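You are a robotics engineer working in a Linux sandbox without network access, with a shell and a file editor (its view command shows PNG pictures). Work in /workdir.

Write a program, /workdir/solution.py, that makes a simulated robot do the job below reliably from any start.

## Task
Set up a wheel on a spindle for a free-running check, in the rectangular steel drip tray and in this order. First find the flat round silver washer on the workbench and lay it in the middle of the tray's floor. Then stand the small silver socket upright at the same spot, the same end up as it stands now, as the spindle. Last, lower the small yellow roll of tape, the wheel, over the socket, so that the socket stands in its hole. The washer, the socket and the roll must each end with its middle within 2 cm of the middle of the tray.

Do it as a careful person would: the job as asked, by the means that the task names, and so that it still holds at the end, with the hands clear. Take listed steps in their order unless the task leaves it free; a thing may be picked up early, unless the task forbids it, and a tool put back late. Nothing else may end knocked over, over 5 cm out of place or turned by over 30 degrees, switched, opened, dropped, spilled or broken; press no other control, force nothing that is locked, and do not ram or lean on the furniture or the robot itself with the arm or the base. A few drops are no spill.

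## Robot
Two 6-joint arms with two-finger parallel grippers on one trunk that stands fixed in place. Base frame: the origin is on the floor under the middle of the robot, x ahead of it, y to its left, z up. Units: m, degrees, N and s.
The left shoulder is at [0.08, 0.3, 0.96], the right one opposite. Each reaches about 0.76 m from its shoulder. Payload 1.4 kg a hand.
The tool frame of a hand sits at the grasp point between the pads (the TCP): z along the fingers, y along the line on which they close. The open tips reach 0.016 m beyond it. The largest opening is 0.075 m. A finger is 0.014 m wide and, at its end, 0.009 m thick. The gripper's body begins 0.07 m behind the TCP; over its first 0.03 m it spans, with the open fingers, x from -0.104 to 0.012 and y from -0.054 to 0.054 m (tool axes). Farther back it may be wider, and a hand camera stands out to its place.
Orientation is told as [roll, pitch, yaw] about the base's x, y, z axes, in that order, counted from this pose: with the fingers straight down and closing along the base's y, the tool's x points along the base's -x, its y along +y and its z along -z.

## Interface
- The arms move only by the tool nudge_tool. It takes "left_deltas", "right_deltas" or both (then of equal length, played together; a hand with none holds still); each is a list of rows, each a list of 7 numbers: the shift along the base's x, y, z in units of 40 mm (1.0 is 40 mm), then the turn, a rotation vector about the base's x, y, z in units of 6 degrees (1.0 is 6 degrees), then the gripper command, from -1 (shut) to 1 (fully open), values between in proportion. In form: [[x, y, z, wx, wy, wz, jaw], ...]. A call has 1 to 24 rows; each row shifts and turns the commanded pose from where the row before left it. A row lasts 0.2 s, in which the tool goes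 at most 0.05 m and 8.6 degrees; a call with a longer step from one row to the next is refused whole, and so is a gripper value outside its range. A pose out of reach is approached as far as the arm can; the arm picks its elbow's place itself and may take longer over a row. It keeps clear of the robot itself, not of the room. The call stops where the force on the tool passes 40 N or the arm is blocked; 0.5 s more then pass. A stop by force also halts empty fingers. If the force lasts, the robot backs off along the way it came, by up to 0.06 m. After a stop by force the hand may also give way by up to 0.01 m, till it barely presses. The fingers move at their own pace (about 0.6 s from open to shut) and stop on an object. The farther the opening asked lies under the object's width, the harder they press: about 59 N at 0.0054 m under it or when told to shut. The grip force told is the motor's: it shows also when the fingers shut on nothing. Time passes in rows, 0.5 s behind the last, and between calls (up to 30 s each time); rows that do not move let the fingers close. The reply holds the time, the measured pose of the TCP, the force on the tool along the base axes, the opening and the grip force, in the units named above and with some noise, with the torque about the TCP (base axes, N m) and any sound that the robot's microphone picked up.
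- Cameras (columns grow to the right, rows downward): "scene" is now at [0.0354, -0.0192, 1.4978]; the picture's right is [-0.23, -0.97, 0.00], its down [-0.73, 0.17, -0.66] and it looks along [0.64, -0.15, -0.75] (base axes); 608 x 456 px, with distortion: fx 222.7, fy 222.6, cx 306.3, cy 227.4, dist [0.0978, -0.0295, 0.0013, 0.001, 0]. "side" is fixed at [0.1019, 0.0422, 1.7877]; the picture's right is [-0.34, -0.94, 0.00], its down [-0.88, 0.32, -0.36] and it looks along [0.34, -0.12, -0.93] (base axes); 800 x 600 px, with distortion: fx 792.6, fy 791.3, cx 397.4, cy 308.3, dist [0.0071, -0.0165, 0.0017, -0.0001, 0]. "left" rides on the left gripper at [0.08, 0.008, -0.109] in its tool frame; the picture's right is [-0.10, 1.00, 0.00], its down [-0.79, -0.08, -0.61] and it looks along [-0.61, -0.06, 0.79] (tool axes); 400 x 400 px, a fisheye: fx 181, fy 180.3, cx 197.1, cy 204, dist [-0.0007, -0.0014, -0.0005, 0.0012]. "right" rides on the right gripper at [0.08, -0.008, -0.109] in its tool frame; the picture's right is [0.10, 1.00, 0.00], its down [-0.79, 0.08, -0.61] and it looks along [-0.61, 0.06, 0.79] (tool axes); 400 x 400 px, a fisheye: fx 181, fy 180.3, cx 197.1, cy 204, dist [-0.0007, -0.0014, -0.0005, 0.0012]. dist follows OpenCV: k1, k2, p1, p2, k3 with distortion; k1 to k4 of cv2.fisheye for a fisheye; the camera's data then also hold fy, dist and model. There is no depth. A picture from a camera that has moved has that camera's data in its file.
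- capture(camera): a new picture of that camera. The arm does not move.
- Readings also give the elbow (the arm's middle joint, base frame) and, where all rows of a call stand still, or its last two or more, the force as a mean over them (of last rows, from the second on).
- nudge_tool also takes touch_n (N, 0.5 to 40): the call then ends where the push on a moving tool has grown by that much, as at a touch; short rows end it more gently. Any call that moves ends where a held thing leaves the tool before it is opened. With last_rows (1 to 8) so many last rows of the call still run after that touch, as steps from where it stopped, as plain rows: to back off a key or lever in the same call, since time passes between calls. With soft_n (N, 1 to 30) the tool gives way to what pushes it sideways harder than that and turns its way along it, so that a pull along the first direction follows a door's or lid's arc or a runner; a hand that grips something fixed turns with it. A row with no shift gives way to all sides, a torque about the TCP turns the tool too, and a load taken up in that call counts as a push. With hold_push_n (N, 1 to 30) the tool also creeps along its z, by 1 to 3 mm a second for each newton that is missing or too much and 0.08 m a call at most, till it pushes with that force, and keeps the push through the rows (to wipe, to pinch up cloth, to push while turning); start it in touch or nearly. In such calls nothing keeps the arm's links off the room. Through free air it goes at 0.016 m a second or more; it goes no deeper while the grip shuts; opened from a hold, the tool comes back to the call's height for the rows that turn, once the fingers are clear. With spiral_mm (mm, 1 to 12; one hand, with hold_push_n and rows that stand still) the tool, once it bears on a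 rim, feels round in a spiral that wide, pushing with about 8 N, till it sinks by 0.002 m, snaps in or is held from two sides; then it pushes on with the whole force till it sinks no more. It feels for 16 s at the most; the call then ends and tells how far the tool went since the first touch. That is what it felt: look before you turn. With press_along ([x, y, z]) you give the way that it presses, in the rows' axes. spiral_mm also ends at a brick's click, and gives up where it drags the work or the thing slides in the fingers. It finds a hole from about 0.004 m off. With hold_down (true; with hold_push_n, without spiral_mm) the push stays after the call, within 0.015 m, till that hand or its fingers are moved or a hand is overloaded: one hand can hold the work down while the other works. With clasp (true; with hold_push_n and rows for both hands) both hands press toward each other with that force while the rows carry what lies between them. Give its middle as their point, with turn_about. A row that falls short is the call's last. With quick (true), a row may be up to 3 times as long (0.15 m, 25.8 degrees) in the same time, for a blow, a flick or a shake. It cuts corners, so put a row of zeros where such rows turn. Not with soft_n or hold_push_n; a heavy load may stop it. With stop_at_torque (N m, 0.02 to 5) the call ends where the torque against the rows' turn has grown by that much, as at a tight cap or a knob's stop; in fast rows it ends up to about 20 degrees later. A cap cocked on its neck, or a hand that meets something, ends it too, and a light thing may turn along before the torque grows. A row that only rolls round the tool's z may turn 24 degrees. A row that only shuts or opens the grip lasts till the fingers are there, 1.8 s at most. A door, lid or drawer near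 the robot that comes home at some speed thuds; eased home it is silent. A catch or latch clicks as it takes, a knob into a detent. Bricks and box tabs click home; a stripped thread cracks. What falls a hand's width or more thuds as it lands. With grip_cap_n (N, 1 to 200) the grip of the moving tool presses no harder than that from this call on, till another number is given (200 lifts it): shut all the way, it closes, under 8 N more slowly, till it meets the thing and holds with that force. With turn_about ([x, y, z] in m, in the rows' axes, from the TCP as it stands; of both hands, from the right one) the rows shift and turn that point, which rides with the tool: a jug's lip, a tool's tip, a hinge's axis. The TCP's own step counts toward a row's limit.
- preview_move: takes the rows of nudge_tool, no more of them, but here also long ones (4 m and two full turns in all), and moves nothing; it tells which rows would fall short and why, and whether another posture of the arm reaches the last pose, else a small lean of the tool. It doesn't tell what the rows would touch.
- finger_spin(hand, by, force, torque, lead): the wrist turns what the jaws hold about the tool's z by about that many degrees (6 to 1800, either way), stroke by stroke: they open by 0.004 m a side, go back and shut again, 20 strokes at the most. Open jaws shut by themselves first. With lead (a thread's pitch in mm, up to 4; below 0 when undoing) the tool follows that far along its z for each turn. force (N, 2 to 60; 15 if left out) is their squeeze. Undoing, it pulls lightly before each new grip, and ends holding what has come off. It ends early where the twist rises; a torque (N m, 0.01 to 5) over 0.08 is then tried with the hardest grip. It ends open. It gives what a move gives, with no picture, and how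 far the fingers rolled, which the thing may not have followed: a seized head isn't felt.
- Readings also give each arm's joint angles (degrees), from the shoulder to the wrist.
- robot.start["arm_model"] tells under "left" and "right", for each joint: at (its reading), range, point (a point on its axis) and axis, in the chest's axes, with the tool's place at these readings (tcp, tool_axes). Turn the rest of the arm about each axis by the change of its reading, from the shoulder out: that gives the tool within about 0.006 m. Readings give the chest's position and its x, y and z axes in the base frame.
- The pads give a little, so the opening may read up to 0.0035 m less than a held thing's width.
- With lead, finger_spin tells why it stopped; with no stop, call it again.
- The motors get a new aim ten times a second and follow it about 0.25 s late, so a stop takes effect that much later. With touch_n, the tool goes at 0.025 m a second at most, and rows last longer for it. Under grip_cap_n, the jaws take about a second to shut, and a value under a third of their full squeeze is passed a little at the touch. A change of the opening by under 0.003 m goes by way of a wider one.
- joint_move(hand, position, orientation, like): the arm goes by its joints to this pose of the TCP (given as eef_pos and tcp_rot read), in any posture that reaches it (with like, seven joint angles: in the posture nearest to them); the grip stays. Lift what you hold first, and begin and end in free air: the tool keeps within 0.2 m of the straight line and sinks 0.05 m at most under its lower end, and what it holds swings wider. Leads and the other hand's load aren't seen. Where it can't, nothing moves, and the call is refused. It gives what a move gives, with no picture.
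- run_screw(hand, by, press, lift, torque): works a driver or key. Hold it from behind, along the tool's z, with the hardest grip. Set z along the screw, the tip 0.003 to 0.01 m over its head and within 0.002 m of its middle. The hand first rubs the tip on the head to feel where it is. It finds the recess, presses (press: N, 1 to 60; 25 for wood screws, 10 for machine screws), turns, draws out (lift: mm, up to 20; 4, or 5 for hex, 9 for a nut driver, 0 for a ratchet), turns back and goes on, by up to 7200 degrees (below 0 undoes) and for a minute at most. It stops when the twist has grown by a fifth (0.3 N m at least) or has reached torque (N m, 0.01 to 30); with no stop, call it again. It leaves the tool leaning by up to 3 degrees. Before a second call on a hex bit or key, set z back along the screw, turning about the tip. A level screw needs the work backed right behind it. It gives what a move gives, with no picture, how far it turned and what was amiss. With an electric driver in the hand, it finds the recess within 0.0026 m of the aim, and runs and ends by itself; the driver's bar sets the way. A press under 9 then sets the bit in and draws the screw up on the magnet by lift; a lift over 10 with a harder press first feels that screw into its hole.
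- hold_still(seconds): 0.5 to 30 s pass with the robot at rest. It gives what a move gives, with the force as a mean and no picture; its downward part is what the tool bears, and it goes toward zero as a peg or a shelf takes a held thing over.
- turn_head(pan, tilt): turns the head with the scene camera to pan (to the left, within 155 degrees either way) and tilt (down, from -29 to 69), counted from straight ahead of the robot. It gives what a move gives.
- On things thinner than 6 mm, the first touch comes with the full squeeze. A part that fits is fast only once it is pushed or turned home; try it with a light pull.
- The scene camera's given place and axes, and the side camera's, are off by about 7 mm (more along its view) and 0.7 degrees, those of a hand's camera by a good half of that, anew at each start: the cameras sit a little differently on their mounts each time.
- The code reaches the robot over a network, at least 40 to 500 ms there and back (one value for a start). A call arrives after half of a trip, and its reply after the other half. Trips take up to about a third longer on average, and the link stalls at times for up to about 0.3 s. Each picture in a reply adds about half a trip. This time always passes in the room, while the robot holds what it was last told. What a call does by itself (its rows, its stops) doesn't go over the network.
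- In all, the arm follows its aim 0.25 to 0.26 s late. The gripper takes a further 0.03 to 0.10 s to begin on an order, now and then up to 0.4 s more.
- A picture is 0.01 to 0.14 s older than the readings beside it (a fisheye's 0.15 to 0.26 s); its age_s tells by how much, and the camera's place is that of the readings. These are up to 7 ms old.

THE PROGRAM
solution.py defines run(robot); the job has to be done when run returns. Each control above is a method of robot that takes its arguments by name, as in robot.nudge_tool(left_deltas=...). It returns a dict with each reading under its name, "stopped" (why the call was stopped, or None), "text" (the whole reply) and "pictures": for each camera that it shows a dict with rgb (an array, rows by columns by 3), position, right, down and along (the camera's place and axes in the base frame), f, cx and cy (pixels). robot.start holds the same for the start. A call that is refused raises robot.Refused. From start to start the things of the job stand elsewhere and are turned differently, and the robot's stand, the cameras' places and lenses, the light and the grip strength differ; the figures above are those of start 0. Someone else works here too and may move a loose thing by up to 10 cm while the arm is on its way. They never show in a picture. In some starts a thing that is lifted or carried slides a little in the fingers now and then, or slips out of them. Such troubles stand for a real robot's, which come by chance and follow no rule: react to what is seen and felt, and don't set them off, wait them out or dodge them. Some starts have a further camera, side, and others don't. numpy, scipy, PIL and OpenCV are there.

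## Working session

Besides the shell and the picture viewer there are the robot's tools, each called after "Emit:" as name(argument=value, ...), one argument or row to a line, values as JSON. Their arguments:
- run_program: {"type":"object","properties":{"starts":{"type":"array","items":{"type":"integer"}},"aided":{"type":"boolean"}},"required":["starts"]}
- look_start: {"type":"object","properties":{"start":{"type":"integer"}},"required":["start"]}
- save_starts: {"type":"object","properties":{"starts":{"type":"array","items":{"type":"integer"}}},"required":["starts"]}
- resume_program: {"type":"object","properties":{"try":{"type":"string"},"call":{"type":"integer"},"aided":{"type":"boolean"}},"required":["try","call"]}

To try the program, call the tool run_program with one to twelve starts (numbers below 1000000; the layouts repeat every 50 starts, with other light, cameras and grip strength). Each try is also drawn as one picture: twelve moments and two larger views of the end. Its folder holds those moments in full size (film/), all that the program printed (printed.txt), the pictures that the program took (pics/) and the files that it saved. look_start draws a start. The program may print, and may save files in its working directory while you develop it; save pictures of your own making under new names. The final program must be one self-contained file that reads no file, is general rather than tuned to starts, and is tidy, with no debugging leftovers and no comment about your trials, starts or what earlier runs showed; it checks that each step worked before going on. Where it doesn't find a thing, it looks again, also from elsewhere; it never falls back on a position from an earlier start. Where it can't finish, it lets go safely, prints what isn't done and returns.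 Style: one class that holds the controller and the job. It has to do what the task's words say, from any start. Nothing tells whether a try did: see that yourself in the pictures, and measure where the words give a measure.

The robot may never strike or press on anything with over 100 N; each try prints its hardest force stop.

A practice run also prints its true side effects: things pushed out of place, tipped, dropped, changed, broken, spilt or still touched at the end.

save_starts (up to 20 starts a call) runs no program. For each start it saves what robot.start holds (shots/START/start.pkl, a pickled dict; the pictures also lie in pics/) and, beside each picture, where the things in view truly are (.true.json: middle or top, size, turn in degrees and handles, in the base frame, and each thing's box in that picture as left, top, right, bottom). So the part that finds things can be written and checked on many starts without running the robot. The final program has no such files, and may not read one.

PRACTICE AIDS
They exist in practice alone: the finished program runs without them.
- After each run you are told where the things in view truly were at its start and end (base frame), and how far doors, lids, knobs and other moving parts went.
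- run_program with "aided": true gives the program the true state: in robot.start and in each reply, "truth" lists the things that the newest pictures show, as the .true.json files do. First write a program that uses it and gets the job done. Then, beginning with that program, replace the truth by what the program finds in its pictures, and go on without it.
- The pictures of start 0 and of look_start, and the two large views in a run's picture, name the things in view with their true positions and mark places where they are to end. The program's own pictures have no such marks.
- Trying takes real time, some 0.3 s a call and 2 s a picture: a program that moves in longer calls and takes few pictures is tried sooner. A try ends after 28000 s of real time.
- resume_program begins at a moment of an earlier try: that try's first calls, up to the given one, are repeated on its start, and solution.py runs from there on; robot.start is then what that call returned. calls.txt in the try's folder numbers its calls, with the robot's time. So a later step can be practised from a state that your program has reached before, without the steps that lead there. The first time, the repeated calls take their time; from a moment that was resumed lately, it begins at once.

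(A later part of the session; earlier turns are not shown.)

```bash
cd /workdir && ls && cat s_geo.py && cat s_vis.py
```

```text
bm.py
dbg.py
fr.py
fr2.py
geo.py
hd.py
kin.py
lg.sh
lib.py
mk.sh
mont.py
old
ov.py
p1.py
p2.py
p3.py
p4.py
pics
rg.py
rs.py
runs
s_geo.py
s_job.py
s_vis.py
sc.pkl
sc.py
shots
sm.py
sol.py
solution.py
start0
summ.py
sv.py
t5.py
t6.py
t7.py
t8.py
t9.py
tf.py
v
x_wash.py
zz.py
"""Stacks a washer, a socket and a roll of tape in the middle of the drip tray.

The scene camera gives a rough map of the bench. The hand cameras then measure each part, and
the tray serves them as a landmark that corrects the arms' readings. A part's pose is its
`middle` and the direction `up` of its own top. Lengths are in metres and angles in radians.
"""
from types import SimpleNamespace

import cv2
import numpy as np
from scipy.spatial.transform import Rotation

UP = np.array([0.0, 0.0, 1.0])

# The work. Parts are listed in the order in which they go into the tray. Each is taken with the
# fingers `opening` apart, pinched `grip` over its middle to within `aim` and with `squeeze`
# newtons, and set down with a tilt of about `slant` at most, within `leeway` of its place.
PARTS = {
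    "washer": SimpleNamespace(radius=0.012, bore=0.0065, height=0.0025, opening=0.038, grip=0.001, aim=0.0025,
                              squeeze=10, slant=0.25, leeway=0.009),
    "socket": SimpleNamespace(radius=0.009, bore=0.0062, height=0.028, opening=0.038, grip=-0.005, aim=0.005,
                              squeeze=30, slant=0.07, leeway=0.009),
    "tape": SimpleNamespace(radius=0.031, bore=0.0175, height=0.019, opening=0.075, grip=-0.004, aim=0.004,
                            squeeze=30, slant=0.05, leeway=0.012),
}
SOCKET_WAIST = (-0.008, -0.002)
TRAY_HALF, TRAY_CORNER, TRAY_HEIGHT, TRAY_FLOOR = np.array([0.14, 0.10]), 0.015, 0.05, 0.004
BENCH_Z, HOVER, CLUTTER_HEIGHT = 0.85, 0.08, 0.125
CELL = 0.005
MAP_X, MAP_Y = np.arange(0.25, 0.95, CELL), np.arange(-0.7, 0.7, CELL)

# The robot. Shapes are in the tool frame, with a finger's y counted from its pad.
SHOULDERS = {"left": np.array([0.06, 0.3, 0.96]), "right": np.array([0.06, -0.3, 0.96])}
UPPER_ARM, FOREARM, WRIST, LONGEST_STRETCH, ELBOW_STRAIGHT = 0.264, 0.2523, 0.074, 0.504, 0.24
JOINT_FRICTION = np.radians([0.14, 0.7, 0.45, 0.33, 0.15, 0.1])
CREEP = 0.0015  # how far a hand slides forward as it presses down
FINGERS_DOWN = np.diag([-1.0, 1.0, -1.0])
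FULL_OPENING, PINCH = 0.075, np.array([0.004, 0, 0.015])
FINGER_END = np.array([(0.007, 0, 0.016), (-0.007, 0, 0.016)])
FINGER_EDGES = [[(0.0025, 0, 0.0158), (-0.0165, 0, 0.0038)], [(0.0055, 0.0035, 0.0133), (0.0055, 0.0072, -0.0082)],
                [(0.0045, 0.001, 0.0168), (0.0045, 0.002, 0.0168)]]
FINGER_HULLS = [[(0.0045, 0, 0.017), (0.0045, 0.003, 0.017), (0.0055, 0.0072, -0.008), (-0.0165, 0, 0.0038), (-0.05, 0, -0.03)],
                [(0.0055, 0.0072, -0.008), (0.0055, 0.026, -0.055), (0.0055, 0.022, -0.07), (-0.09, 0, -0.07), (-0.05, 0, -0.03)]]
BODY_HULL = [(x, y, z) for x in (0.012, -0.1) for y in (-0.048, 0.048) for z in (-0.067, -0.09)]
FINGER_BALLS = [(0, 0.004, 0.009, 0.008), (0, 0.005, -0.008, 0.008), (-0.003, 0.009, -0.03, 0.01), (-0.005, 0.015, -0.052, 0.012),
                (-0.02, 0.004, -0.006, 0.006), (-0.04, 0.005, -0.028, 0.007), (-0.065, 0.006, -0.052, 0.008)]
BODY_BALLS = [(x, y, -0.085, 0.018) for x in (-0.004, -0.046, -0.088) for y in (-0.04, 0, 0.04)] + [(-0.044, 0, -0.14, 0.04)]
CAMERA_BALLS = [(0.02, 0, -0.112, 0.011), (0.04, 0, -0.112, 0.011), (0.06, 0, -0.112, 0.011), (0.087, 0, -0.118, 0.021)]
LEANS, SWIVELS = np.radians(np.arange(-28, 61, 4)), np.radians(np.arange(-110, 111, 10))
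HEAD_POSES = [(0, 55), (-20, 50), (20, 50)]


# ---------------------------------------------------------------- geometry

def turn(rotvec):
    return Rotation.from_rotvec(np.reshape(rotvec, (-1, 3))).as_matrix().reshape(np.shape(rotvec) + (3,))


def rotvec_of(matrix):
    return Rotation.from_matrix(matrix).as_rotvec()


def yaw_matrix(angle):
    return turn(np.asarray(angle, float)[..., None] * UP)


def bearing(v):
    return np.arctan2(v[..., 1], v[..., 0])


def level_distance(a, b):
    return np.linalg.norm((a - b)[..., :2], axis=-1)


def unit(v):
    return v / (np.linalg.norm(v, axis=-1, keepdims=True) + 1e-12)


def dot(a, b):
    return (a * b).sum(-1)


def grid(*axes):
    return np.stack(np.meshgrid(*axes, indexing="ij"), -1).reshape(-1, len(axes))


def ring(radius, height, count, first=0, last=360):
    """Points on a level circle, or on its arc between two angles in degrees."""
    angles = np.radians(first + (np.arange(count) + 0.5) * (last - first) / count)
    return np.c_[radius * np.cos(angles), radius * np.sin(angles), np.full(count, height)]


def disc(centre, radius, step=0.0015):
    """Points that fill a level circle."""
    offsets = np.arange(-radius, radius + step, step)
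    points = centre + grid(offsets, offsets, [0])
    return points[level_distance(points, centre) <= radius]


def frame(up, toward):
    """Axes whose z is `up` and whose x points as nearly as it can along `toward`."""
    x = unit(toward - dot(toward, up)[..., None] * up)
    return np.stack([x, np.cross(up, x), up + 0 * x], -1)


def tool_axes(heading, lean):
    """Fingers that close along a level line and point forward of straight down by `lean`."""
    return yaw_matrix(heading) @ turn(np.asarray(lean)[..., None] * [0, -1, 0]) @ FINGERS_DOWN


def grip_position(name, middle, axes):
    """Where the TCP is when the fingers hold a resting part. They take it higher up where the camera would meet the bench."""
    tcp = middle + PARTS[name].grip * UP - axes @ PINCH
    camera_height = (tcp + axes @ CAMERA_BALLS[-1][:3])[..., 2:] - BENCH_Z
    return tcp + np.clip(0.022 - camera_height, 0, PARTS[name].height / 2) * UP


def half_height(name, up):
    """How far a part reaches above and below its middle."""
    return abs(up[2]) * PARTS[name].height / 2 + np.hypot(*up[:2]) * PARTS[name].radius


def is_lying(up):
    return up[2] < 0.5


def earlier_parts(name):
    return list(PARTS)[:list(PARTS).index(name)]


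def arm_joints(hand, tcp, axes):
    """The six joint angles for a tool pose, and the distance from shoulder to wrist."""
    x, y, z = np.moveaxis(axes, -1, 0)
    cross_point = tcp - 0.1664 * z - 0.044 * x - SHOULDERS[hand]
    outward = unit(cross_point * [1, 1, 0])
    sideways = np.cross(UP, outward)
    link = unit(z - dot(z, sideways)[..., None] * sideways)
    wrist = cross_point - WRIST * link
    ahead, above = dot(wrist, outward) - 0.02, wrist[..., 2]
    stretch = np.hypot(ahead, above)
    bend = np.arccos(np.clip((stretch ** 2 - UPPER_ARM ** 2 - FOREARM ** 2) / (2 * UPPER_ARM * FOREARM), -0.999, 0.999))
    shoulder = np.arctan2(ahead, above) - np.arctan2(FOREARM * np.sin(bend), UPPER_ARM + FOREARM * np.cos(bend))
    elbow = bend + ELBOW_STRAIGHT
    pitch = np.arctan2(-link[..., 2], dot(link, outward)) + np.pi / 2 - shoulder - elbow
    hinge = np.cross(link, sideways)
    roll = np.arctan2(dot(hinge, y), -dot(hinge, x))
    return np.stack([bearing(cross_point), shoulder, elbow, pitch, np.arcsin(dot(z, sideways)), roll], -1), stretch


def hand_balls(opening):
    """Balls (x, y, z, radius) that cover the hand, those of its camera last."""
    fingers = [(x, side * (opening / 2 + y), z, r) for side in (-1, 1) for x, y, z, r in FINGER_BALLS]
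    return np.array(fingers + BODY_BALLS + CAMERA_BALLS)


def map_value(layer, points):
    rows = np.clip(np.round((points[..., 0] - MAP_X[0]) / CELL).astype(int), 0, len(MAP_X) - 1)
    cols = np.clip(np.round((points[..., 1] - MAP_Y[0]) / CELL).astype(int), 0, len(MAP_Y) - 1)
    return layer[rows, cols]


# ---------------------------------------------------------------- pictures

def make_view(picture):
    """A picture with its camera's pose, its grey and yellow channels and a mask of usable pixels."""
    rgb = picture["rgb"].astype(np.float32)
    warm = np.minimum(rgb[..., 0], rgb[..., 1])
    rows, cols = warm.shape
    usable = np.zeros((rows, cols), np.float32)
    if picture["model"] == "fisheye":
        cv2.circle(usable, (cols // 2, rows // 2 + 1), cols // 2 - 7, 1, -1)
    else:
        usable[2:-2, 2:-2] = 1
    return dict(picture, position=np.array(picture["position"], float), usable=usable,
                axes=np.array([picture[key] for key in ("right", "down", "along")]),
                grey=cv2.cvtColor(rgb, cv2.COLOR_RGB2GRAY), yellow=255 * (warm - rgb[..., 2]) / (warm + 30))


def project(view, points):
    """Pixel positions of points."""
    q = (points - view["position"]) @ view["axes"].T
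    x, y, z, k = q[..., 0], q[..., 1], q[..., 2], view["dist"]
    if view["model"] == "fisheye":
        r = np.hypot(x, y) + 1e-9
        t = np.arctan2(r, z)
        s = t * t
        gain = t * (1 + s * (k[0] + s * (k[1] + s * (k[2] + s * k[3])))) / r
        u, v = x * gain, y * gain
    else:
        z = np.maximum(z, 1e-3)
        x, y = x / z, y / z
        s = np.minimum(x * x + y * y, 3.0)
        gain = 1 + s * (k[0] + s * (k[1] + s * k[4]))
        u = x * gain + 2 * k[2] * x * y + k[3] * (s + 2 * x * x)
        v = y * gain + 2 * k[3] * x * y + k[2] * (s + 2 * y * y)
    return np.stack([view["f"] * u + view["cx"], view["fy"] * v + view["cy"]], -1)


def sample(image, pixels):
    """Bilinear samples of an image at a two-dimensional array of pixels; zero outside it."""
    return cv2.remap(image, pixels.astype(np.float32), None, cv2.INTER_LINEAR)


def silhouette(view, corners):
    """The pixels that a convex body covers."""
    edges = np.linspace(corners[:, None], corners[None], 6).reshape(-1, 3)
    mask = np.zeros(view["grey"].shape, np.float32)
    return cv2.fillConvexPoly(mask, cv2.convexHull(np.round(project(view, edges)).astype(np.int32)), 1)


def hide(view, bodies):
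    """The same view without the pixels that these convex bodies cover."""
    return dict(view, usable=np.prod([view["usable"]] + [1 - silhouette(view, body) for body in bodies], 0))


def hand_bodies(tcp, axes, opening):
    fingers = [[(x, side * (opening / 2 + y), z) for x, y, z in hull] for side in (-1, 1) for hull in FINGER_HULLS]
    return [np.array(hull) @ axes.T + tcp for hull in fingers + [BODY_HULL]]


def part_body(name, middle, up, margin):
    part = PARTS[name]
    ends = np.vstack([ring(part.radius + margin, side * part.height / 2, 16) for side in (-1, 1)])
    return ends @ frame(up, np.cross(up, [1, 1, 1])).T + middle


def tray_body(tray, margin=0.005):
    return grid([-1, 1], [-1, 1], [0, 1]) * [*(TRAY_HALF + margin), TRAY_HEIGHT] @ tray.rotation.T + tray.centre


# ---------------------------------------------------------------- outlines and their fit

UPRIGHT, LEANING, LYING = UP[None], unit(ring(0.22, 1, 6)), ring(1, 0, 12, 0, 180)


def curve(points, along, out, sign=0, weight=1.0):
    """Edge samples: `sign` says whether the picture mostly gets brighter (1) or darker (-1) toward `out`."""
    n = len(points)
    return dict(points=points, along=np.broadcast_to(along, (n, 3)), out=np.broadcast_to(out, (n, 3)),
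                sign=np.full(n, sign), weight=np.full(n, weight))


def joined(curves):
    return {key: np.concatenate([c[key] for c in curves]) for key in curves[0]}


def arc(radius, height, count, first=0, last=360, weight=1.0):
    out = ring(1, 0, count, first, last)
    return curve(radius * out + height * UP, np.cross(UP, out), out, 0, weight)


def tray_outline(eye, spacing=0.01):
    """The rim, and the foot of each inner wall that an eye (in the tray's frame) sees."""
    curves = []
    for out in ring(1, 0, 4, -45, 315):
        along = np.cross(UP, out)
        reach, span = abs(out[:2]) @ TRAY_HALF, abs(along[:2]) @ TRAY_HALF - TRAY_CORNER
        line = np.linspace(-span, span, int(2 * span / spacing) + 1)[:, None] * along
        inset, inward = (0.0015, -1) if eye @ out < reach else (0, 1)
        curves.append(curve(line + (reach - inset) * out + TRAY_HEIGHT * UP, along, -inward * out, 1))
        foot = line + (reach - 0.004) * out + 0.008 * UP
        at_rim = foot + (eye - foot) * (TRAY_HEIGHT - 0.008) / max(eye[2] - 0.008, 1e-3)
        seen = (np.abs(at_rim[:, :2]) < TRAY_HALF - 0.01).all(1)
        curves.append(curve(foot[seen], along, out + UP, -1, 0.15))
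    return joined(curves)


def part_outline(name, eye):
    """The edges of a hollow cylinder that an eye (in the part's frame) sees."""
    part = PARTS[name]
    toward = np.degrees(bearing(eye))
    half = np.degrees(np.arccos(min(part.radius / np.hypot(*eye[:2]), 1)))
    curves = []
    for end in (-part.height / 2, part.height / 2):
        face_seen = eye[2] / end > 1
        curves.append(arc(part.radius, end, 14, toward - half, toward + half, 0.35 if face_seen else 1.0))
        if face_seen:
            curves += [arc(part.radius, end, 14, toward + half, toward + 360 - half), arc(part.bore, end, 18)]
    count = round(3 * part.height / part.radius)
    heights = ((np.arange(count)[:, None] + 0.5) / count - 0.5) * part.height * UP
    return joined(curves + [curve(part.radius * out + heights, UP, out) for out in ring(1, 0, 2, toward - 2 * half, toward + 2 * half)])


def finger_outline(opening):
    """The silhouette of both fingertips as the hand's camera sees it, in the tool frame."""
    curves = []
    for side in (-1, 1):
        for ends, out, count, weight in zip(FINGER_EDGES, ([0, -side, 0], [0, side, 0], UP), (14, 14, 2), (1.0, 1.0, 3.0)):
            a, b = (np.array([x, side * (opening / 2 + y), z]) for x, y, z in ends)
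            curves.append(curve(np.linspace(a, b, count), unit(b - a), np.array(out, float), 1, weight))
    return joined(curves)


def edge_field(view, blur, channel="grey", faint=3.0):
    """Edge direction per pixel as a doubled-angle vector, of length near 1 on a clear edge."""
    image = cv2.GaussianBlur(view[channel], (0, 0), 0.7)
    gx, gy = (cv2.Sobel(image, cv2.CV_32F, i, 1 - i, scale=0.125) for i in (1, 0))
    field = np.dstack([gx * gx - gy * gy, 2 * gx * gy]) * (view["usable"] / (gx * gx + gy * gy + faint ** 2))[..., None]
    return cv2.GaussianBlur(field, (0, 0), blur)


def outline_scores(view, field, outline, centres, rotations):
    """How well an outline lies on the picture's edges, for each of many poses."""
    scores = []
    for i in range(0, len(centres), 4000):
        turned = np.swapaxes(rotations[i:i + 4000], 1, 2)
        points = outline["points"] @ turned + centres[i:i + 4000, None]
        pixels = project(view, points)
        t = unit(project(view, points + 1e-3 * outline["along"] @ turned) - pixels)
        f = sample(field, pixels)
        agree = f[..., 0] * (t[..., 1] ** 2 - t[..., 0] ** 2) - f[..., 1] * 2 * t[..., 0] * t[..., 1]
        scores.append(agree @ outline["weight"] / outline["weight"].sum())
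    return np.concatenate(scores)


def match_edges(view, channel, outline, centre, rotation, reach):
    """For each outline sample the best edge within `reach` pixels: its pixel, normal, strength and visibility."""
    points = outline["points"] @ rotation.T + centre
    pixels = project(view, points)
    along = unit(project(view, points + 1e-3 * outline["along"] @ rotation.T) - pixels)
    normal = along[:, ::-1] * [1, -1]
    outward = project(view, points + 1e-3 * outline["out"] @ rotation.T) - pixels
    normal *= np.where(dot(normal, outward) < 0, -1, 1)[:, None]
    steps = np.arange(-reach - 1, reach + 1.01, 0.25)
    line = pixels[:, None] + steps[:, None] * normal[:, None]
    profile = sum(sample(view[channel], line + k * along[:, None]) for k in (-1, 0, 1)) / 3
    slope, steps = (profile[:, 6:] - profile[:, :-6]) / 1.5, steps[3:-3]
    sign = outline["sign"][:, None]
    slope = np.where(sign * slope < 0, 0.3, 1.0) * np.abs(slope)
    mid = slope[:, 1:-1]
    peaks = np.where((mid >= slope[:, :-2]) & (mid > slope[:, 2:]), np.maximum(mid, 0), 0)
    best = (np.sqrt(peaks) * np.exp(-0.5 * (steps[1:-1] / reach) ** 2)).argmax(1)
    rows = np.arange(len(best))
    before, peak, after = (slope[rows, best + k] for k in (0, 1, 2))
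    offset = steps[best + 1] + 0.125 * np.clip((after - before) / (2 * peak - before - after + 1e-6), -1, 1)
    seen = sample(view["usable"], line).min(1) > 0.5
    return pixels + offset[:, None] * normal, normal, peaks[rows, best] * seen, seen


def fit_pose(view, outline_for, centre, rotation, spread, reaches, channel="grey", start=np.zeros(6), pivot=None, faint=4.0):
    """Refine a rigid pose on the picture's edges. `spread` is the prior's deviation in shift (3) and turn (3)."""
    pivot = centre if pivot is None else pivot
    prior = np.diag(np.asarray(spread, float) ** -2.0)
    change = np.array(start, float)

    def posed(x):
        return pivot + turn(x[3:]) @ (centre - pivot) + x[:3], turn(x[3:]) @ rotation

    def misses(x):
        c, r = posed(x)
        return dot(project(view, outline["points"] @ r.T + c) - found, normal)

    for reach in reaches:
        at, turned = posed(change)
        outline = outline_for((view["position"] - at) @ turned)
        found, normal, strength, seen = match_edges(view, channel, outline, at, turned, reach)
        trust = outline["weight"] * strength ** 2 / (strength ** 2 + faint ** 2)
        miss = misses(change)
        jacobian = np.stack([(misses(change + 1e-5 * e) - miss) / 1e-5 for e in np.eye(6)], 1)
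        step = np.zeros(6)
        for _ in range(4):
            w = trust / (1 + ((miss + jacobian @ step) / (0.35 * reach)) ** 2) ** 2
            step = -np.linalg.solve(jacobian.T @ (w[:, None] * jacobian) + prior, jacobian.T @ (w * miss) + prior @ change)
        change = change + step
    hits = trust @ np.exp(-0.5 * (misses(change) / 0.6) ** 2)
    visible = outline["weight"] @ seen
    at, turned = posed(change)
    return SimpleNamespace(centre=at, rotation=turned, change=change, merit=hits - 0.5 * change @ prior @ change,
                           support=hits / max(visible, 1e-6), shown=visible / outline["weight"].sum())


def best_apart(scores, places, count, apart):
    """Indices of the best scores, no two of whose places lie nearer than `apart`."""
    scores, chosen = scores.copy(), []
    while len(chosen) < count and len(scores) and scores.max() > -1:
        chosen.append(scores.argmax())
        scores[np.linalg.norm(places - places[chosen[-1]], axis=1) < apart] = -1
    return chosen


def search_tray(view):
    """The best fit of the tray anywhere on the bench."""
    poses = grid(np.arange(0.3, 0.76, 0.012), np.arange(-0.45, 0.45, 0.012), np.radians(np.arange(0, 180, 6)))
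    centres = np.c_[poses[:, :2], np.full(len(poses), BENCH_Z)]
    outline = tray_outline(UP, 0.025)
    rim = {key: value[outline["weight"] == 1] for key, value in outline.items()}
    scores = outline_scores(view, edge_field(view, 1.8, faint=8), rim, centres, yaw_matrix(poses[:, 2]))
    spread = [0.02, 0.02, 0.008, 0.012, 0.012, 0.1]
    starts = [(centres[i], yaw_matrix(poses[i, 2])) for i in best_apart(scores, poses * [1, 1, 0.15], 8, 0.02)]
    for reaches in ((4, 3, 2, 2, 1.5, 1.5), (3, 2, 1.5, 1.5)):
        best = max((fit_pose(view, tray_outline, *start, spread, reaches) for start in starts), key=lambda fit: fit.merit)
        near = best.centre * [1, 1, 0] + grid([-0.005, 0, 0.005], [-0.005, 0, 0.005], [BENCH_Z])
        starts = [(centre, yaw_matrix(bearing(best.rotation[:, 0]))) for centre in near]
    return best


def track_tray(view, tray, tcp, spread):
    """The tray's pose in the view of a hand whose own pose is off by about `spread`."""
    draws = np.random.default_rng(0).normal(size=(6000, 6)) * spread
    turns = turn(draws[:, 3:])
    outline = tray_outline((view["position"] - tray.centre) @ tray.rotation, 0.02)
    scores = outline_scores(view, edge_field(view, 2.5, faint=8), outline,
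                            tcp + turns @ (tray.centre - tcp) + draws[:, :3], turns @ tray.rotation)
    starts = [np.zeros(6), *draws[np.argsort(-scores)[:8]]]
    fits = [fit_pose(view, tray_outline, tray.centre, tray.rotation, spread, (8, 6, 4, 3, 2, 2, 1.5), start=start, pivot=tcp)
            for start in starts]
    return max(fits, key=lambda fit: fit.merit)


def fit_fingers(view, opening):
    """Where the fingers appear, against where they should, in a view given in the tool frame."""
    outline = finger_outline(opening)
    ray = unit(PINCH - view["position"])
    across = np.arange(-0.012, 0.0121, 0.001)
    shifts = grid(across, across, np.arange(-0.006, 0.0061, 0.003)) @ np.array([[0, 1, 0], np.cross(ray, [0, 1, 0]), ray])
    points, shade = outline["points"] + shifts[:, None], np.log(view["grey"] + 10)
    outside, inside = (sample(shade, project(view, points + gap * outline["out"])) for gap in (0.002, -0.002))
    best = shifts[(np.minimum(outside - inside, 0.6) @ outline["weight"]).argmax()]
    return fit_pose(view, lambda eye: outline, np.zeros(3), np.eye(3), [0.004] * 3 + [1e-5] * 3, (3, 2, 1.5, 1.5),
                    start=[*best, 0, 0, 0], faint=10)


def fit_part(view, name, middles, ups):
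    """The best fit of a part's outline, begun from the most promising of these middles and directions."""
    channel, blur, reaches = ("yellow", 1.5, (3, 2, 1.5, 1.5)) if name == "tape" else ("grey", 0.6, (1.5, 1.5, 1, 1))
    field, eyes = edge_field(view, blur, channel), view["position"] - middles
    scores = np.array([outline_scores(view, field, part_outline(name, np.array([0.15, 0, eyes.mean(0) @ up])), middles,
                                      frame(up, eyes)) for up in ups])
    fits, spread = [], [0.006] * 3 + [0.02, 0.02, 0.15 if is_lying(ups[0]) else 0.02]
    for i in best_apart(scores.max(0), middles, 5, 0.004):
        fits.append(fit_pose(view, lambda eye: part_outline(name, eye), middles[i], frame(ups[scores[:, i].argmax()], eyes[i]),
                             spread, reaches, channel, faint=3))
        fits[-1].quality = (scores[:, i].max() + fits[-1].support) / 2
    return max(fits, key=lambda fit: fit.quality)


def on_ray(view, fit, planes):
    """The point on the line of sight to a fit that best suits its apparent size and these (normal, point, doubt) planes."""
    ray = fit.centre - view["position"]
    planes = [(unit(ray), fit.centre, 0.15 * ray @ ray), *planes]
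    slopes = np.array([normal @ ray / doubt for normal, _, doubt in planes])
    misses = np.array([normal @ (point - fit.centre) / doubt for normal, point, doubt in planes])
    return fit.centre + ray * (slopes @ misses) / (slopes @ slopes)


def socket_top(view, fit):
    """The level direction of a lying socket's top, which is the end farther from the groove of its waist."""
    axes = frame(fit.rotation[:, 2], view["position"] - fit.centre)
    roughness = []
    for way in (1, -1):
        skin = np.array([ring(PARTS["socket"].radius, way * z, 15, -65, 65) for z in np.linspace(*SOCKET_WAIST, 9)])
        roughness.append(np.abs(np.diff(sample(view["grey"], project(view, skin @ axes.T + fit.centre)), axis=0)).mean())
    return unit(axes[:, 2] * [1, 1, 0]) * (1 if roughness[0] > roughness[1] else -1)


# ---------------------------------------------------------------- the bench from afar

def shade_pattern(name):
    """Points on and around a part that faces along x, and how light each looks from the head."""
    part = PARTS[name]
    r, h = part.radius, part.height
    if name == "socket":
        side = np.vstack([ring(r, z, 2, -50, 50) for z in (0.005, 0.01, 0.015, 0.02)])
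        zones = [(ring(0.003, h, 6), -1), (side, -0.45)]
    else:
        zones = [(ring((r + part.bore) / 2, h, 14), 1), (ring(part.bore / 4, h, 4), -0.1)]
    for gap in (0.002, 0.005) if name == "washer" else (0.006, 0.012):
        zones += [(ring(r + gap, 0, 5, -90, 90), -0.2 * (gap < 0.003)), (ring(r + gap, h, 5, 90, 270), 0), (ring(r + gap, h / 2, 2), 0)]
    return np.vstack([points for points, _ in zones]), np.concatenate([np.full(len(points), shade) for points, shade in zones])


def shade_scores(view, name, places):
    """The correlation of the picture with the light and dark of a part that stands on each of these places."""
    points, shades = shade_pattern(name)
    channel, noise = ("yellow", 15) if name == "tape" else ("grey", 2)
    image, scores = cv2.GaussianBlur(view[channel], (0, 0), 0.4), []
    for some in np.array_split(places, len(places) // 8000 + 1):
        seen = sample(image, project(view, points @ np.swapaxes(frame(UP, view["position"] - some), 1, 2) + some[:, None]))
        seen -= seen.mean(1, keepdims=True)
        scores.append(seen @ unit(shades - shades.mean()) / np.sqrt(dot(seen, seen) + len(shades) * noise ** 2))
    return np.concatenate(scores)


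def map_pixels(view):
    return project(view, grid(MAP_X, MAP_Y, [BENCH_Z]).reshape(len(MAP_X), len(MAP_Y), 3))


def wide_patches(cells, anchor):
    """Those of the cells that form wide patches which reach the anchor."""
    cells = cv2.morphologyEx(cells.astype(np.uint8), cv2.MORPH_OPEN, cv2.getStructuringElement(cv2.MORPH_ELLIPSE, (7, 7)))
    count, patches = cv2.connectedComponents(cells, connectivity=4)
    return np.isin(patches, [k for k in range(1, count) if (patches[anchor] == k).any() and (patches == k).sum() > 600])


def bare_bench(view, tray):
    """The map cells that show bare bench: smooth, of the colour that prevails and joined to the tray."""
    pixels = map_pixels(view)
    shade = np.log(cv2.medianBlur(view["rgb"], 3).astype(np.float32) + 20)
    contrast = cv2.morphologyEx(shade, cv2.MORPH_GRADIENT, np.ones((3, 3))).max(2)
    behind_tray = sample(silhouette(view, tray_body(tray)), pixels)
    beside_tray = cv2.dilate(behind_tray, np.ones((1, 21))) > 0
    smooth = wide_patches((sample(contrast, pixels) < 0.08) & (behind_tray == 0) & (sample(view["usable"], pixels) > 0), beside_tray)
    x, y = np.meshgrid(MAP_X, MAP_Y, indexing="ij")
    terms, colours, plain = np.dstack([x ** 0, x, y, y * y]), sample(shade, pixels), smooth
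    for tolerance in (0.4, 0.25, 0.15, 0.12):
        plain = smooth & (np.abs(colours - terms @ np.linalg.lstsq(terms[plain], colours[plain], rcond=None)[0]).max(2) < tolerance)
    return wide_patches(plain, beside_tray)


def clutter(view, bench):
    """The map cells behind the bench's front edge that show something other than bare bench."""
    known = bench | (sample(view["usable"], map_pixels(view)) < 1)
    cells = ((np.cumsum(known, 0) > 0) & ~known).astype(np.uint8)
    return cv2.morphologyEx(cells, cv2.MORPH_OPEN, np.ones((8, 8))) > 0


def distance_to(cells):
    return CELL * cv2.distanceTransform((~cells).astype(np.uint8), cv2.DIST_L2, 5)
```

```bash
cd /workdir && sed -n 1,420p s_job.py
```

```text
# ---------------------------------------------------------------- the controller and the job

class WheelJob:
    """Works in rounds, each of which picks or puts one part. A setback ends its round with a RuntimeError."""

    ROUNDS = 60
    RELAY_COST = 7.0

    def __init__(self, robot):
        self.robot = robot
        self.readings = robot.start
        self.arms = {hand: self.new_arm(hand) for hand in SHOULDERS}
        self.tray = self.bench = self.room = self.held = None
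        self.parts = {}
        self.ruled_out = {name: [] for name in PARTS}
        self.survey_due = True
        self.surveys = 0

    def new_arm(self, hand):
        """What is known of an arm: its camera's mount, the errors of its readings and the play left in its joints."""
        tcp, axes = self.reading(hand)
        view = make_view(self.robot.start["pictures"][hand])
        return SimpleNamespace(lens=(view["position"] - tcp) @ axes, lens_axes=view["axes"] @ axes, lens_support=0.0,
                               bias=np.zeros(3), twist=np.eye(3), corrected_at=None, slack=np.zeros(6),
                               opening=FULL_OPENING, parked=False)

    # ---- moving

    def reading(self, hand):
        turned = Rotation.from_euler("xyz", self.readings[f"{hand}_tcp_rot"], degrees=True)
        return np.array(self.readings[f"{hand}_eef_pos"]), turned.as_matrix() @ FINGERS_DOWN

    def pose(self, hand):
        tcp, axes = self.reading(hand)
        return tcp + self.arms[hand].bias, axes @ self.arms[hand].twist

    def width(self, hand):
        return self.readings[f"{hand}_grip_width"]

    def play(self, hand, rows, **options):
        """Run rows of shift and turn."""
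        arm = self.arms[hand]
        arm.parked = False
        jaw = 2 * arm.opening / FULL_OPENING - 1
        deltas = [[*(row[:3] / 0.04).tolist(), *(np.degrees(row[3:]) / 6).tolist(), jaw] for row in rows]
        for first in range(0, len(deltas), 24):
            self.readings = self.robot.nudge_tool(**{f"{hand}_deltas": deltas[first:first + 24]}, **options)
            if self.readings["stopped"]:
                arm.slack = np.zeros(6)
                raise RuntimeError(f"the {hand} arm {self.readings['stopped']}")

    def set_opening(self, hand, opening, squeeze=200):
        self.arms[hand].opening = opening
        self.play(hand, [np.zeros(6)], grip_cap_n=squeeze)

    def step(self, hand, target, axes):
        """One straight move. Its first row takes up the joints' friction, so that the others take effect in full."""
        arm = self.arms[hand]
        tcp, now = self.reading(hand)
        change = np.r_[target - arm.bias - tcp, rotvec_of(axes @ arm.twist.T @ now.T)]
        trials = np.vstack([np.zeros(6), change, 1e-4 * np.eye(6)])
        angles = arm_joints(hand, tcp + trials[:, :3], turn(trials[:, 3:]) @ now)[0]
        wanted, jacobian = angles[1] - angles[0], (angles[2:] - angles[0]).T / 1e-4
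        take_up = np.tanh(np.abs(wanted) / 0.003) * (np.sign(wanted) * JOINT_FRICTION - arm.slack)
        lead = np.linalg.lstsq(jacobian, take_up, rcond=1e-3)[0].clip(-0.025, 0.025)
        count = int(max(np.linalg.norm(change[:3]) / 0.03, np.linalg.norm(change[3:]) / 0.12)) + 1
        self.play(hand, [lead, *[change / count] * count, np.zeros(6)])
        made = arm_joints(hand, *self.reading(hand))[0] - angles[0]
        arm.slack = np.clip(arm.slack + take_up + wanted - made, -JOINT_FRICTION, JOINT_FRICTION)

    def move(self, hand, target, axes, within=0.002):
        """Move through free air, and correct until the pose is reached."""
        for _ in range(5):
            tcp, now = self.pose(hand)
            if np.linalg.norm((target - tcp) * [1, 1, 0.4]) < within and np.linalg.norm(rotvec_of(axes @ now.T)) < 6 * within:
                return
            self.step(hand, target, axes)
        if np.linalg.norm(target - self.pose(hand)[0]) > within + 0.01:
            raise RuntimeError(f"the {hand} hand did not get where it was sent")

    def sink(self, hand, target, axes, beyond):
        """Go down in short steps, to `beyond` under the target at most. Returns whether something holds the hand up."""
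        pressed = 0.0
        while True:
            height = self.pose(hand)[0][2] - target[2]
            if pressed > (0.007 if height < 0.004 else 0.014):
                self.play(hand, [np.r_[(pressed - 0.003) * UP, 0, 0, 0]])
                return True
            if height + beyond < 0.001:
                return False
            stride = min(np.clip(height / 2, 0.003, 0.009), max(height + beyond, 0.002))
            self.step(hand, target + (height - stride) * UP, axes)
            shortfall = stride - (height - (self.pose(hand)[0][2] - target[2]))
            pressed = pressed + shortfall if shortfall > stride / 2 else 0.0

    def within_reach(self, hand, target, axes):
        """The target, drawn toward the shoulder as far as the arm's length requires."""
        arm = self.arms[hand]
        stretch = arm_joints(hand, target - arm.bias, axes @ arm.twist.T)[1]
        return target + 1.15 * max(stretch - LONGEST_STRETCH, 0) * unit((SHOULDERS[hand] - target) * [1, 1, 0])

    def lift(self, hand, height):
        tcp, axes = self.pose(hand)
        self.step(hand, self.within_reach(hand, tcp + height * UP, axes), axes)

    def rise(self, hand):
        """Go straight up until the fingers, and what they hold, are well over the tray's rim."""
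        height = BENCH_Z + HOVER + 0.023 - self.pose(hand)[0][2]
        if height > 0.012:
            self.lift(hand, height)

    def park(self, hand):
        """Swing an arm out to the side, clear of the work and of the head's view."""
        if not self.arms[hand].parked:
            self.rise(hand)
            heading = np.sign(SHOULDERS[hand][1]) * 0.95
            self.step(hand, SHOULDERS[hand] + yaw_matrix(heading) @ [0.33, 0, 0.03], tool_axes(heading, 0.35))
            self.arms[hand].parked = True

    def travel(self, hand, target, axes):
        for other in SHOULDERS:
            if other != hand:
                self.park(other)
        self.rise(hand)
        self.move(hand, self.within_reach(hand, target, axes), axes, 0.005)

    # ---- the lie of the land

    def wall_distance(self, points):
        """Level distance to the tray's wall, negative inside."""
        over = np.abs((points - self.tray.centre) @ self.tray.rotation)[..., :2] - TRAY_HALF
        return np.linalg.norm(np.maximum(over, 0), axis=-1) + np.minimum(over.max(-1), 0)

    def on_ground(self, points):
        return points * [1, 1, 0] + (BENCH_Z + TRAY_FLOOR * (self.wall_distance(points) < 0))[..., None] * UP

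    def resting(self, name, points, up):
        """Where a part's middle is when it rests at these points."""
        height = np.full(np.shape(points)[:-1], half_height(name, up))
        if name == "socket" and "washer" in self.parts:
            height += PARTS["washer"].height * (level_distance(points, self.parts["washer"].middle) < PARTS["washer"].radius)
        return self.on_ground(points) + height[..., None] * UP

    def possible(self, name, points):
        """Those of the points where a part may yet be found."""
        walls = self.wall_distance(points)
        on_bench = map_value(distance_to(self.bench), points) < PARTS[name].radius + 0.025
        points = points[(np.abs(walls) > 0.006) & (on_bench | (walls < 0.08))]
        for other, part in self.parts.items():
            if other != name and self.wall_distance(part.middle) > 0:
                points = points[level_distance(points, part.middle) > PARTS[other].radius + 0.006]
        for point in self.ruled_out[name]:
            points = points[level_distance(points, point) > 0.02]
        return points

    def goal(self, name):
        """Where a part belongs: on the last part stacked in the tray, a little toward the tray's middle."""
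        below = [self.parts[other].middle for other in earlier_parts(name) if self.in_place(other)]
        away = (below[-1] - self.tray.centre) * [1, 1, 0] if below else np.zeros(3)
        return self.resting(name, self.tray.centre + away - unit(away) * min(np.linalg.norm(away) / 3, 0.003), UP)

    def in_place(self, name):
        part = self.parts.get(name)
        if part is None or not part.sure or is_lying(part.up):
            return False
        goal = self.goal(name)
        return (level_distance(part.middle, goal) < PARTS[name].leeway and level_distance(part.middle, self.tray.centre) < 0.018
                and part.middle[2] < goal[2] + 0.008)

    # ---- looking with the head

    def survey(self):
        """Find the tray, the bare bench and the missing parts with the scene camera, each time from another head pose."""
        for hand in SHOULDERS:
            self.park(hand)
        pan, tilt = HEAD_POSES[self.surveys % len(HEAD_POSES)]
        self.surveys += 1
        self.robot.turn_head(pan=pan, tilt=tilt)
        view = make_view(self.robot.capture(camera="scene")["pictures"]["scene"])
        fit = search_tray(view)
        if fit.support < 0.7:
            raise RuntimeError("the tray is not to be seen")
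        rotation = yaw_matrix(bearing(fit.rotation[:, 0]))
        righted = rotation @ fit.rotation.T
        centre = view["position"] + righted @ (fit.centre - view["position"])
        lift = (BENCH_Z - centre[2]) * UP
        view = dict(view, position=view["position"] + lift, axes=view["axes"] @ righted.T)
        self.move_tray(centre + lift, rotation)
        self.bench = bare_bench(view, self.tray)
        for name in reversed(PARTS):
            if name not in self.parts and not (self.held and self.held.name == name):
                self.guess(name, self.likeliest_place(view, name))
        bodies = [tray_body(self.tray, 0.015)] + [part_body(name, p.middle, p.up, 0.015) for name, p in self.parts.items()]
        self.room = distance_to(clutter(hide(view, bodies), self.bench))
        self.survey_due = False

    def move_tray(self, centre, rotation):
        """Take over the tray's new pose, for the parts in it too."""
        if self.tray:
            if rotation[:, 0] @ self.tray.rotation[:, 0] < 0:
                rotation = rotation * [-1, -1, 1]
            for part in self.parts.values():
                if self.wall_distance(part.middle) < 0:
                    part.middle = centre + rotation @ self.tray.rotation.T @ (part.middle - self.tray.centre)
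        self.tray = SimpleNamespace(centre=centre, rotation=rotation)

    def guess(self, name, point):
        if point is not None:
            self.parts[name] = SimpleNamespace(middle=self.resting(name, point, UP), up=UP, sure=False, sighted=None)

    def rule_out(self, name):
        self.ruled_out[name].append(self.parts.pop(name).middle)

    def likeliest_place(self, view, name):
        """The place on the bare bench or in the tray that looks most like the part, or None."""
        places = grid(np.arange(0.28, 0.86, 0.003), np.arange(-0.65, 0.65, 0.003), [BENCH_Z])
        places = self.on_ground(self.possible(name, places))
        scores = shade_scores(view, name, places)
        best = best_apart(scores, places, 8, 0.03)
        bare = [map_value(self.bench, places[i] + ring(PARTS[name].radius + 0.035, 0, 16)).mean() for i in best]
        merits = scores[best] + 0.3 * np.maximum(bare, 0.5 * (self.wall_distance(places[best]) < 0.08))
        return places[best[merits.argmax()]] if merits.max() > 0.8 else None

    def unsearched_place(self, name):
        """The place nearest to the tray's middle where no hand has looked for the part yet, or None."""
        places = self.tray.centre + grid(np.arange(-0.25, 0.26, 0.05), np.arange(-0.6, 0.61, 0.05), [0])
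        reach = np.min([level_distance(places, shoulder) for shoulder in SHOULDERS.values()], 0)
        walls = self.wall_distance(places)
        places = places[(reach < 0.6) & ((walls < -0.07) | (walls > 0.04) & map_value(self.bench, places))]
        for point in self.ruled_out[name]:
            places = places[level_distance(places, point) > 0.11]
        return places[level_distance(places, self.tray.centre).argmin()] if len(places) else None

    # ---- looking with a hand

    def hand_view(self, hand, view):
        """The picture as taken from the hand's corrected pose, without the hand itself."""
        arm, (tcp, axes) = self.arms[hand], self.pose(hand)
        view = dict(view, position=tcp + axes @ arm.lens, axes=arm.lens_axes @ axes.T)
        return hide(view, hand_bodies(tcp, axes, self.width(hand)))

    def look(self, hand, touching=False):
        """Take a picture with a hand. The fingers in it place the camera; the tray, and a touch of the ground, place the hand."""
        arm = self.arms[hand]
        picture = make_view(self.robot.capture(camera=hand)["pictures"][hand])
        if arm.lens_support < 0.75 and not self.held:
            fit = fit_fingers(dict(picture, position=arm.lens, axes=arm.lens_axes), self.width(hand))
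            if fit.support > max(arm.lens_support, 0.45):
                arm.lens, arm.lens_support = arm.lens - fit.centre, fit.support
        tray_seen = self.correct_by_tray(hand, hide(self.hand_view(hand, picture), self.held_bodies()))
        if touching:
            self.correct_by_touch(hand)
        height_doubt = 0.0004 if touching else 0.001 if tray_seen else 0.007
        return dict(self.hand_view(hand, picture), hand=hand, tray_seen=tray_seen, doubt=height_doubt)

    def correct_by_tray(self, hand, view):
        """Returns whether the view shows the tray. The readings' errors change most as the base and the wrist swing."""
        arm, (tcp, axes) = self.arms[hand], self.pose(hand)
        if view["position"][2] < BENCH_Z + TRAY_HEIGHT + 0.025:
            return False
        joints = arm_joints(hand, *self.reading(hand))[0]
        swung = np.inf if arm.corrected_at is None else np.abs((joints - arm.corrected_at) * [1, 0.3, 0.3, 0.3, 1, 1]).max()
        spread = np.minimum(np.array([0.002] * 3 + [0.008] * 3) * (1 + 5 * swung), [0.012, 0.012, 0.006] + [0.06] * 3)
        fit = track_tray(view, self.tray, tcp, spread)
        if fit.support < 0.65 or fit.shown < 0.3:
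            return False
        righted = self.tray.rotation @ fit.rotation.T
        arm.bias = arm.bias + self.tray.centre + righted @ (tcp - fit.centre) - tcp
        arm.twist, arm.corrected_at = self.reading(hand)[1].T @ righted @ axes, joints
        return True

    def correct_by_touch(self, hand):
        tcp, axes = self.pose(hand)
        height = (FINGER_END @ axes[2]).min() + tcp[2] - self.on_ground(tcp)[2]
        if abs(height) > 0.012:
            self.survey_due = True
            raise RuntimeError(f"the {hand} hand met something on its way down")
        self.arms[hand].bias = self.arms[hand].bias - height * UP

    def level(self, hand):
        """Learn how the hand truly lies from a look at the whole tray."""
        toward = self.tray.centre - SHOULDERS[hand]
        heading, reach = bearing(toward), min(np.hypot(*toward[:2]) - 0.03, 0.48)
        for swivel in (0, 0.4, -0.4):
            self.travel(hand, SHOULDERS[hand] + yaw_matrix(heading) @ [reach, 0, 0.01], tool_axes(heading + swivel, 0.42))
            if self.look(hand)["tray_seen"]:
                return
        self.survey_due = True
        raise RuntimeError("the tray is not where it was")

    def wall_hides(self, view, name, middle):
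        line = np.linspace(view["position"], middle - PARTS[name].height / 4 * UP, 80)
        return ((np.abs(self.wall_distance(line)) < 0.005) & (line[:, 2] < BENCH_Z + TRAY_HEIGHT)).any()

    def find(self, view, name, points, attitudes, least=0.36):
        """The fit of a part that rests at one of these points, or None. The first attitude is the likeliest."""
        scales = np.array([1.0] if view["tray_seen"] else [0.84, 0.92, 1, 1.08, 1.16])[:, None, None]
        best = None
        for ups in attitudes if len(points) else []:
            middles = view["position"] + scales * (self.resting(name, points, ups[0]) - view["position"])
            fit = fit_part(view, name, middles.reshape(-1, 3), ups)
            if best is None or fit.quality > best.quality + 0.03:
                best = fit
            if best.quality > 0.55:
                break
        return best if best and best.quality > least else None

    def locate(self, view, name, fit, planes):
        """Put a part where a fit shows it. It rests on the ground, so what its height is off by is the hand's error."""
        part, arm = self.parts[name], self.arms[view["hand"]]
        rest = self.resting(name, fit.centre, part.up)
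        middle = on_ray(view, fit, planes + [(UP, rest, view["doubt"])])
        error = (middle - rest) * UP
        arm.bias, part.middle, part.sighted = arm.bias - error, middle - error, part.sighted - error

    def sight(self, view, name, within):
        """Look for a part within that distance of where it is expected, and then farther off. Returns whether it is seen."""
        part, view = self.parts[name], hide(view, self.held_bodies())
        attitudes = [UPRIGHT, LEANING, LYING] if name == "socket" else [UPRIGHT]
        fit = (self.find(view, name, disc(part.middle, within), attitudes)
               or self.find(view, name, self.possible(name, disc(part.middle, 0.13, 0.002)), attitudes, 0.42))
        if fit:
            part.up = socket_top(view, fit) if is_lying(fit.rotation[:, 2]) else UP
            part.sighted, part.sure = np.array([view["position"], fit.centre]), True
            self.locate(view, name, fit, [])
        return fit is not None

    def follow(self, view, name):
        """Measure a part from nearer by, crossing this line of sight with the first. Returns whether it is still there."""
        part = self.parts[name]
        if self.wall_hides(view, name, part.middle):
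            return True
        across = np.arange(-0.011, 0.0111, 0.001)
        shifts = grid(across, across, np.arange(-0.018, 0.019, 0.006)) @ frame(unit(view["position"] - part.middle), UP).T
        fit = fit_part(view, name, part.middle + shifts, [part.up])
        if fit.quality > 0.36:
            eye, seen = part.sighted
            self.locate(view, name, fit, [(frame(unit(eye - seen), UP)[:, 0], seen, 0.002)])
        return fit.quality > 0.36

    def held_pose(self):
        tcp, axes = self.pose(self.held.hand)
        return tcp + axes @ self.held.offset, axes @ self.held.up

    def held_bodies(self):
        return [part_body(self.held.name, *self.held_pose(), 0.003)] if self.held else []

    def grip_is_full(self):
        return abs(self.width(self.held.hand) + 0.0015 - 2 * PARTS[self.held.name].radius) < 0.004

    def check_hold(self, view):
        """Make sure that the part is still in the fingers. The roll has to pass over the socket, so see how it sits there."""
        held, (tcp, axes) = self.held, self.pose(self.held.hand)
        if not self.grip_is_full():
            raise RuntimeError(f"the {held.name} is not in the fingers")
        gripped = tcp + axes @ held.gripped
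        if held.name == "tape" and not self.wall_hides(view, held.name, gripped):
            slides = np.arange(-0.018, 0.0181, 0.002)
            fit = fit_part(view, held.name, gripped + grid(slides, [0], slides) @ axes.T, [axes @ held.up])
            if fit.quality > 0.42:
                ray = unit(fit.centre - view["position"])
                doubt = 0.002 + np.linalg.norm(np.cross(fit.centre - gripped, ray))
                held.offset = (on_ray(view, fit, [(ray, gripped, doubt)]) - tcp) @ axes * [1, 0, 1]

    # ---- planning

    def pose_costs(self, hand, name, middles, swivels):
        """The cost of holding a part at each of these middles, for each lean and each swivel off the line from the shoulder."""
        axes = tool_axes(bearing(middles - SHOULDERS[hand])[:, None, None] + swivels + 0 * LEANS[:, None], LEANS[:, None])
        tcp = grip_position(name, middles[:, None, None], axes)
        balls = hand_balls(PARTS[name].opening)
        points = tcp[..., None, :] + balls[:, :3] @ np.swapaxes(axes, -1, -2)
        heights = points[..., 2] - BENCH_Z
        gaps = np.hypot(self.wall_distance(points), np.maximum(heights - TRAY_HEIGHT, 0))
        gaps[..., -1] = np.minimum(gaps[..., -1], heights[..., -1] + 0.008)
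        for other, part in self.parts.items():
            if other not in (name, "washer"):
                beside = np.maximum(level_distance(points, part.middle) - PARTS[other].radius, 0)
                gaps = np.minimum(gaps, np.hypot(beside, np.maximum(heights - PARTS[other].height, 0)))
        gap = (gaps - balls[:, 3]).min(-1)
        room = (np.hypot(map_value(self.room, points), np.maximum(heights - CLUTTER_HEIGHT, 0)) - balls[:, 3]).min(-1)
        angles, stretch = arm_joints(hand, tcp + 0.03 * UP - self.arms[hand].bias, axes @ self.arms[hand].twist.T)
        costs = ((np.maximum(0.025 - gap, 0) / 0.007) ** 2 + (np.clip(0.02 - room, 0, 0.03) / 0.017) ** 2
                 + (np.maximum(stretch - 0.457, 0) / 0.02) ** 2 + (swivels / 0.7) ** 2 + ((LEANS[:, None] - 0.38) / 0.35) ** 2)
        costs[(gap < 0.002) | (stretch > LONGEST_STRETCH + 0.004) | (np.abs(angles[..., 3:]) > [1.45, 1.2, 1.9]).any(-1)] = np.inf
        return costs

    def grips(self, name):
        """The ways to take a part, each with its cost and with the part's `up` in the tool frame."""
        if self.held:
            yield SimpleNamespace(cost=0.0, hand=self.held.hand, axes=None, up=self.held.up)
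            return
        part = self.parts[name]
        for hand, shoulder in SHOULDERS.items():
            outward = bearing(part.middle - shoulder)
            along_part = bearing(np.array([part.up, -part.up]) @ yaw_matrix(outward))
            for swivels in along_part[:, None] if is_lying(part.up) else [SWIVELS]:
                for lean, costs in zip(LEANS, self.pose_costs(hand, name, part.middle[None], swivels)[0]):
                    axes = tool_axes(outward + swivels[costs.argmin()], lean)
                    yield SimpleNamespace(cost=costs.min(), hand=hand, axes=axes, up=part.up @ axes)

    def free_places(self, name):
        """Places on the bare bench where a part may be set down for a while."""
        places = grid(np.arange(0.3, 0.7, 0.03), np.arange(-0.45, 0.45, 0.03), [BENCH_Z])
        places = places[map_value(distance_to(~self.bench), places) > PARTS[name].radius + 0.02]
        for other, part in self.parts.items():
            if other != name:
                places = places[level_distance(places, part.middle) > 0.08]
        return self.resting(name, places, UP)

    def route(self, name, into_tray):
        """How to take a part and where to put it.

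        It goes straight into the tray if that is easy, else to a place from which either hand can take it on.
        A lying socket is stood up by leaning the hand, after it has been laid in a direction that allows for that.
        """
        grips = [grip for grip in self.grips(name) if np.isfinite(grip.cost)]
        goal, best = self.goal(name)[None], SimpleNamespace(cost=np.inf)
```

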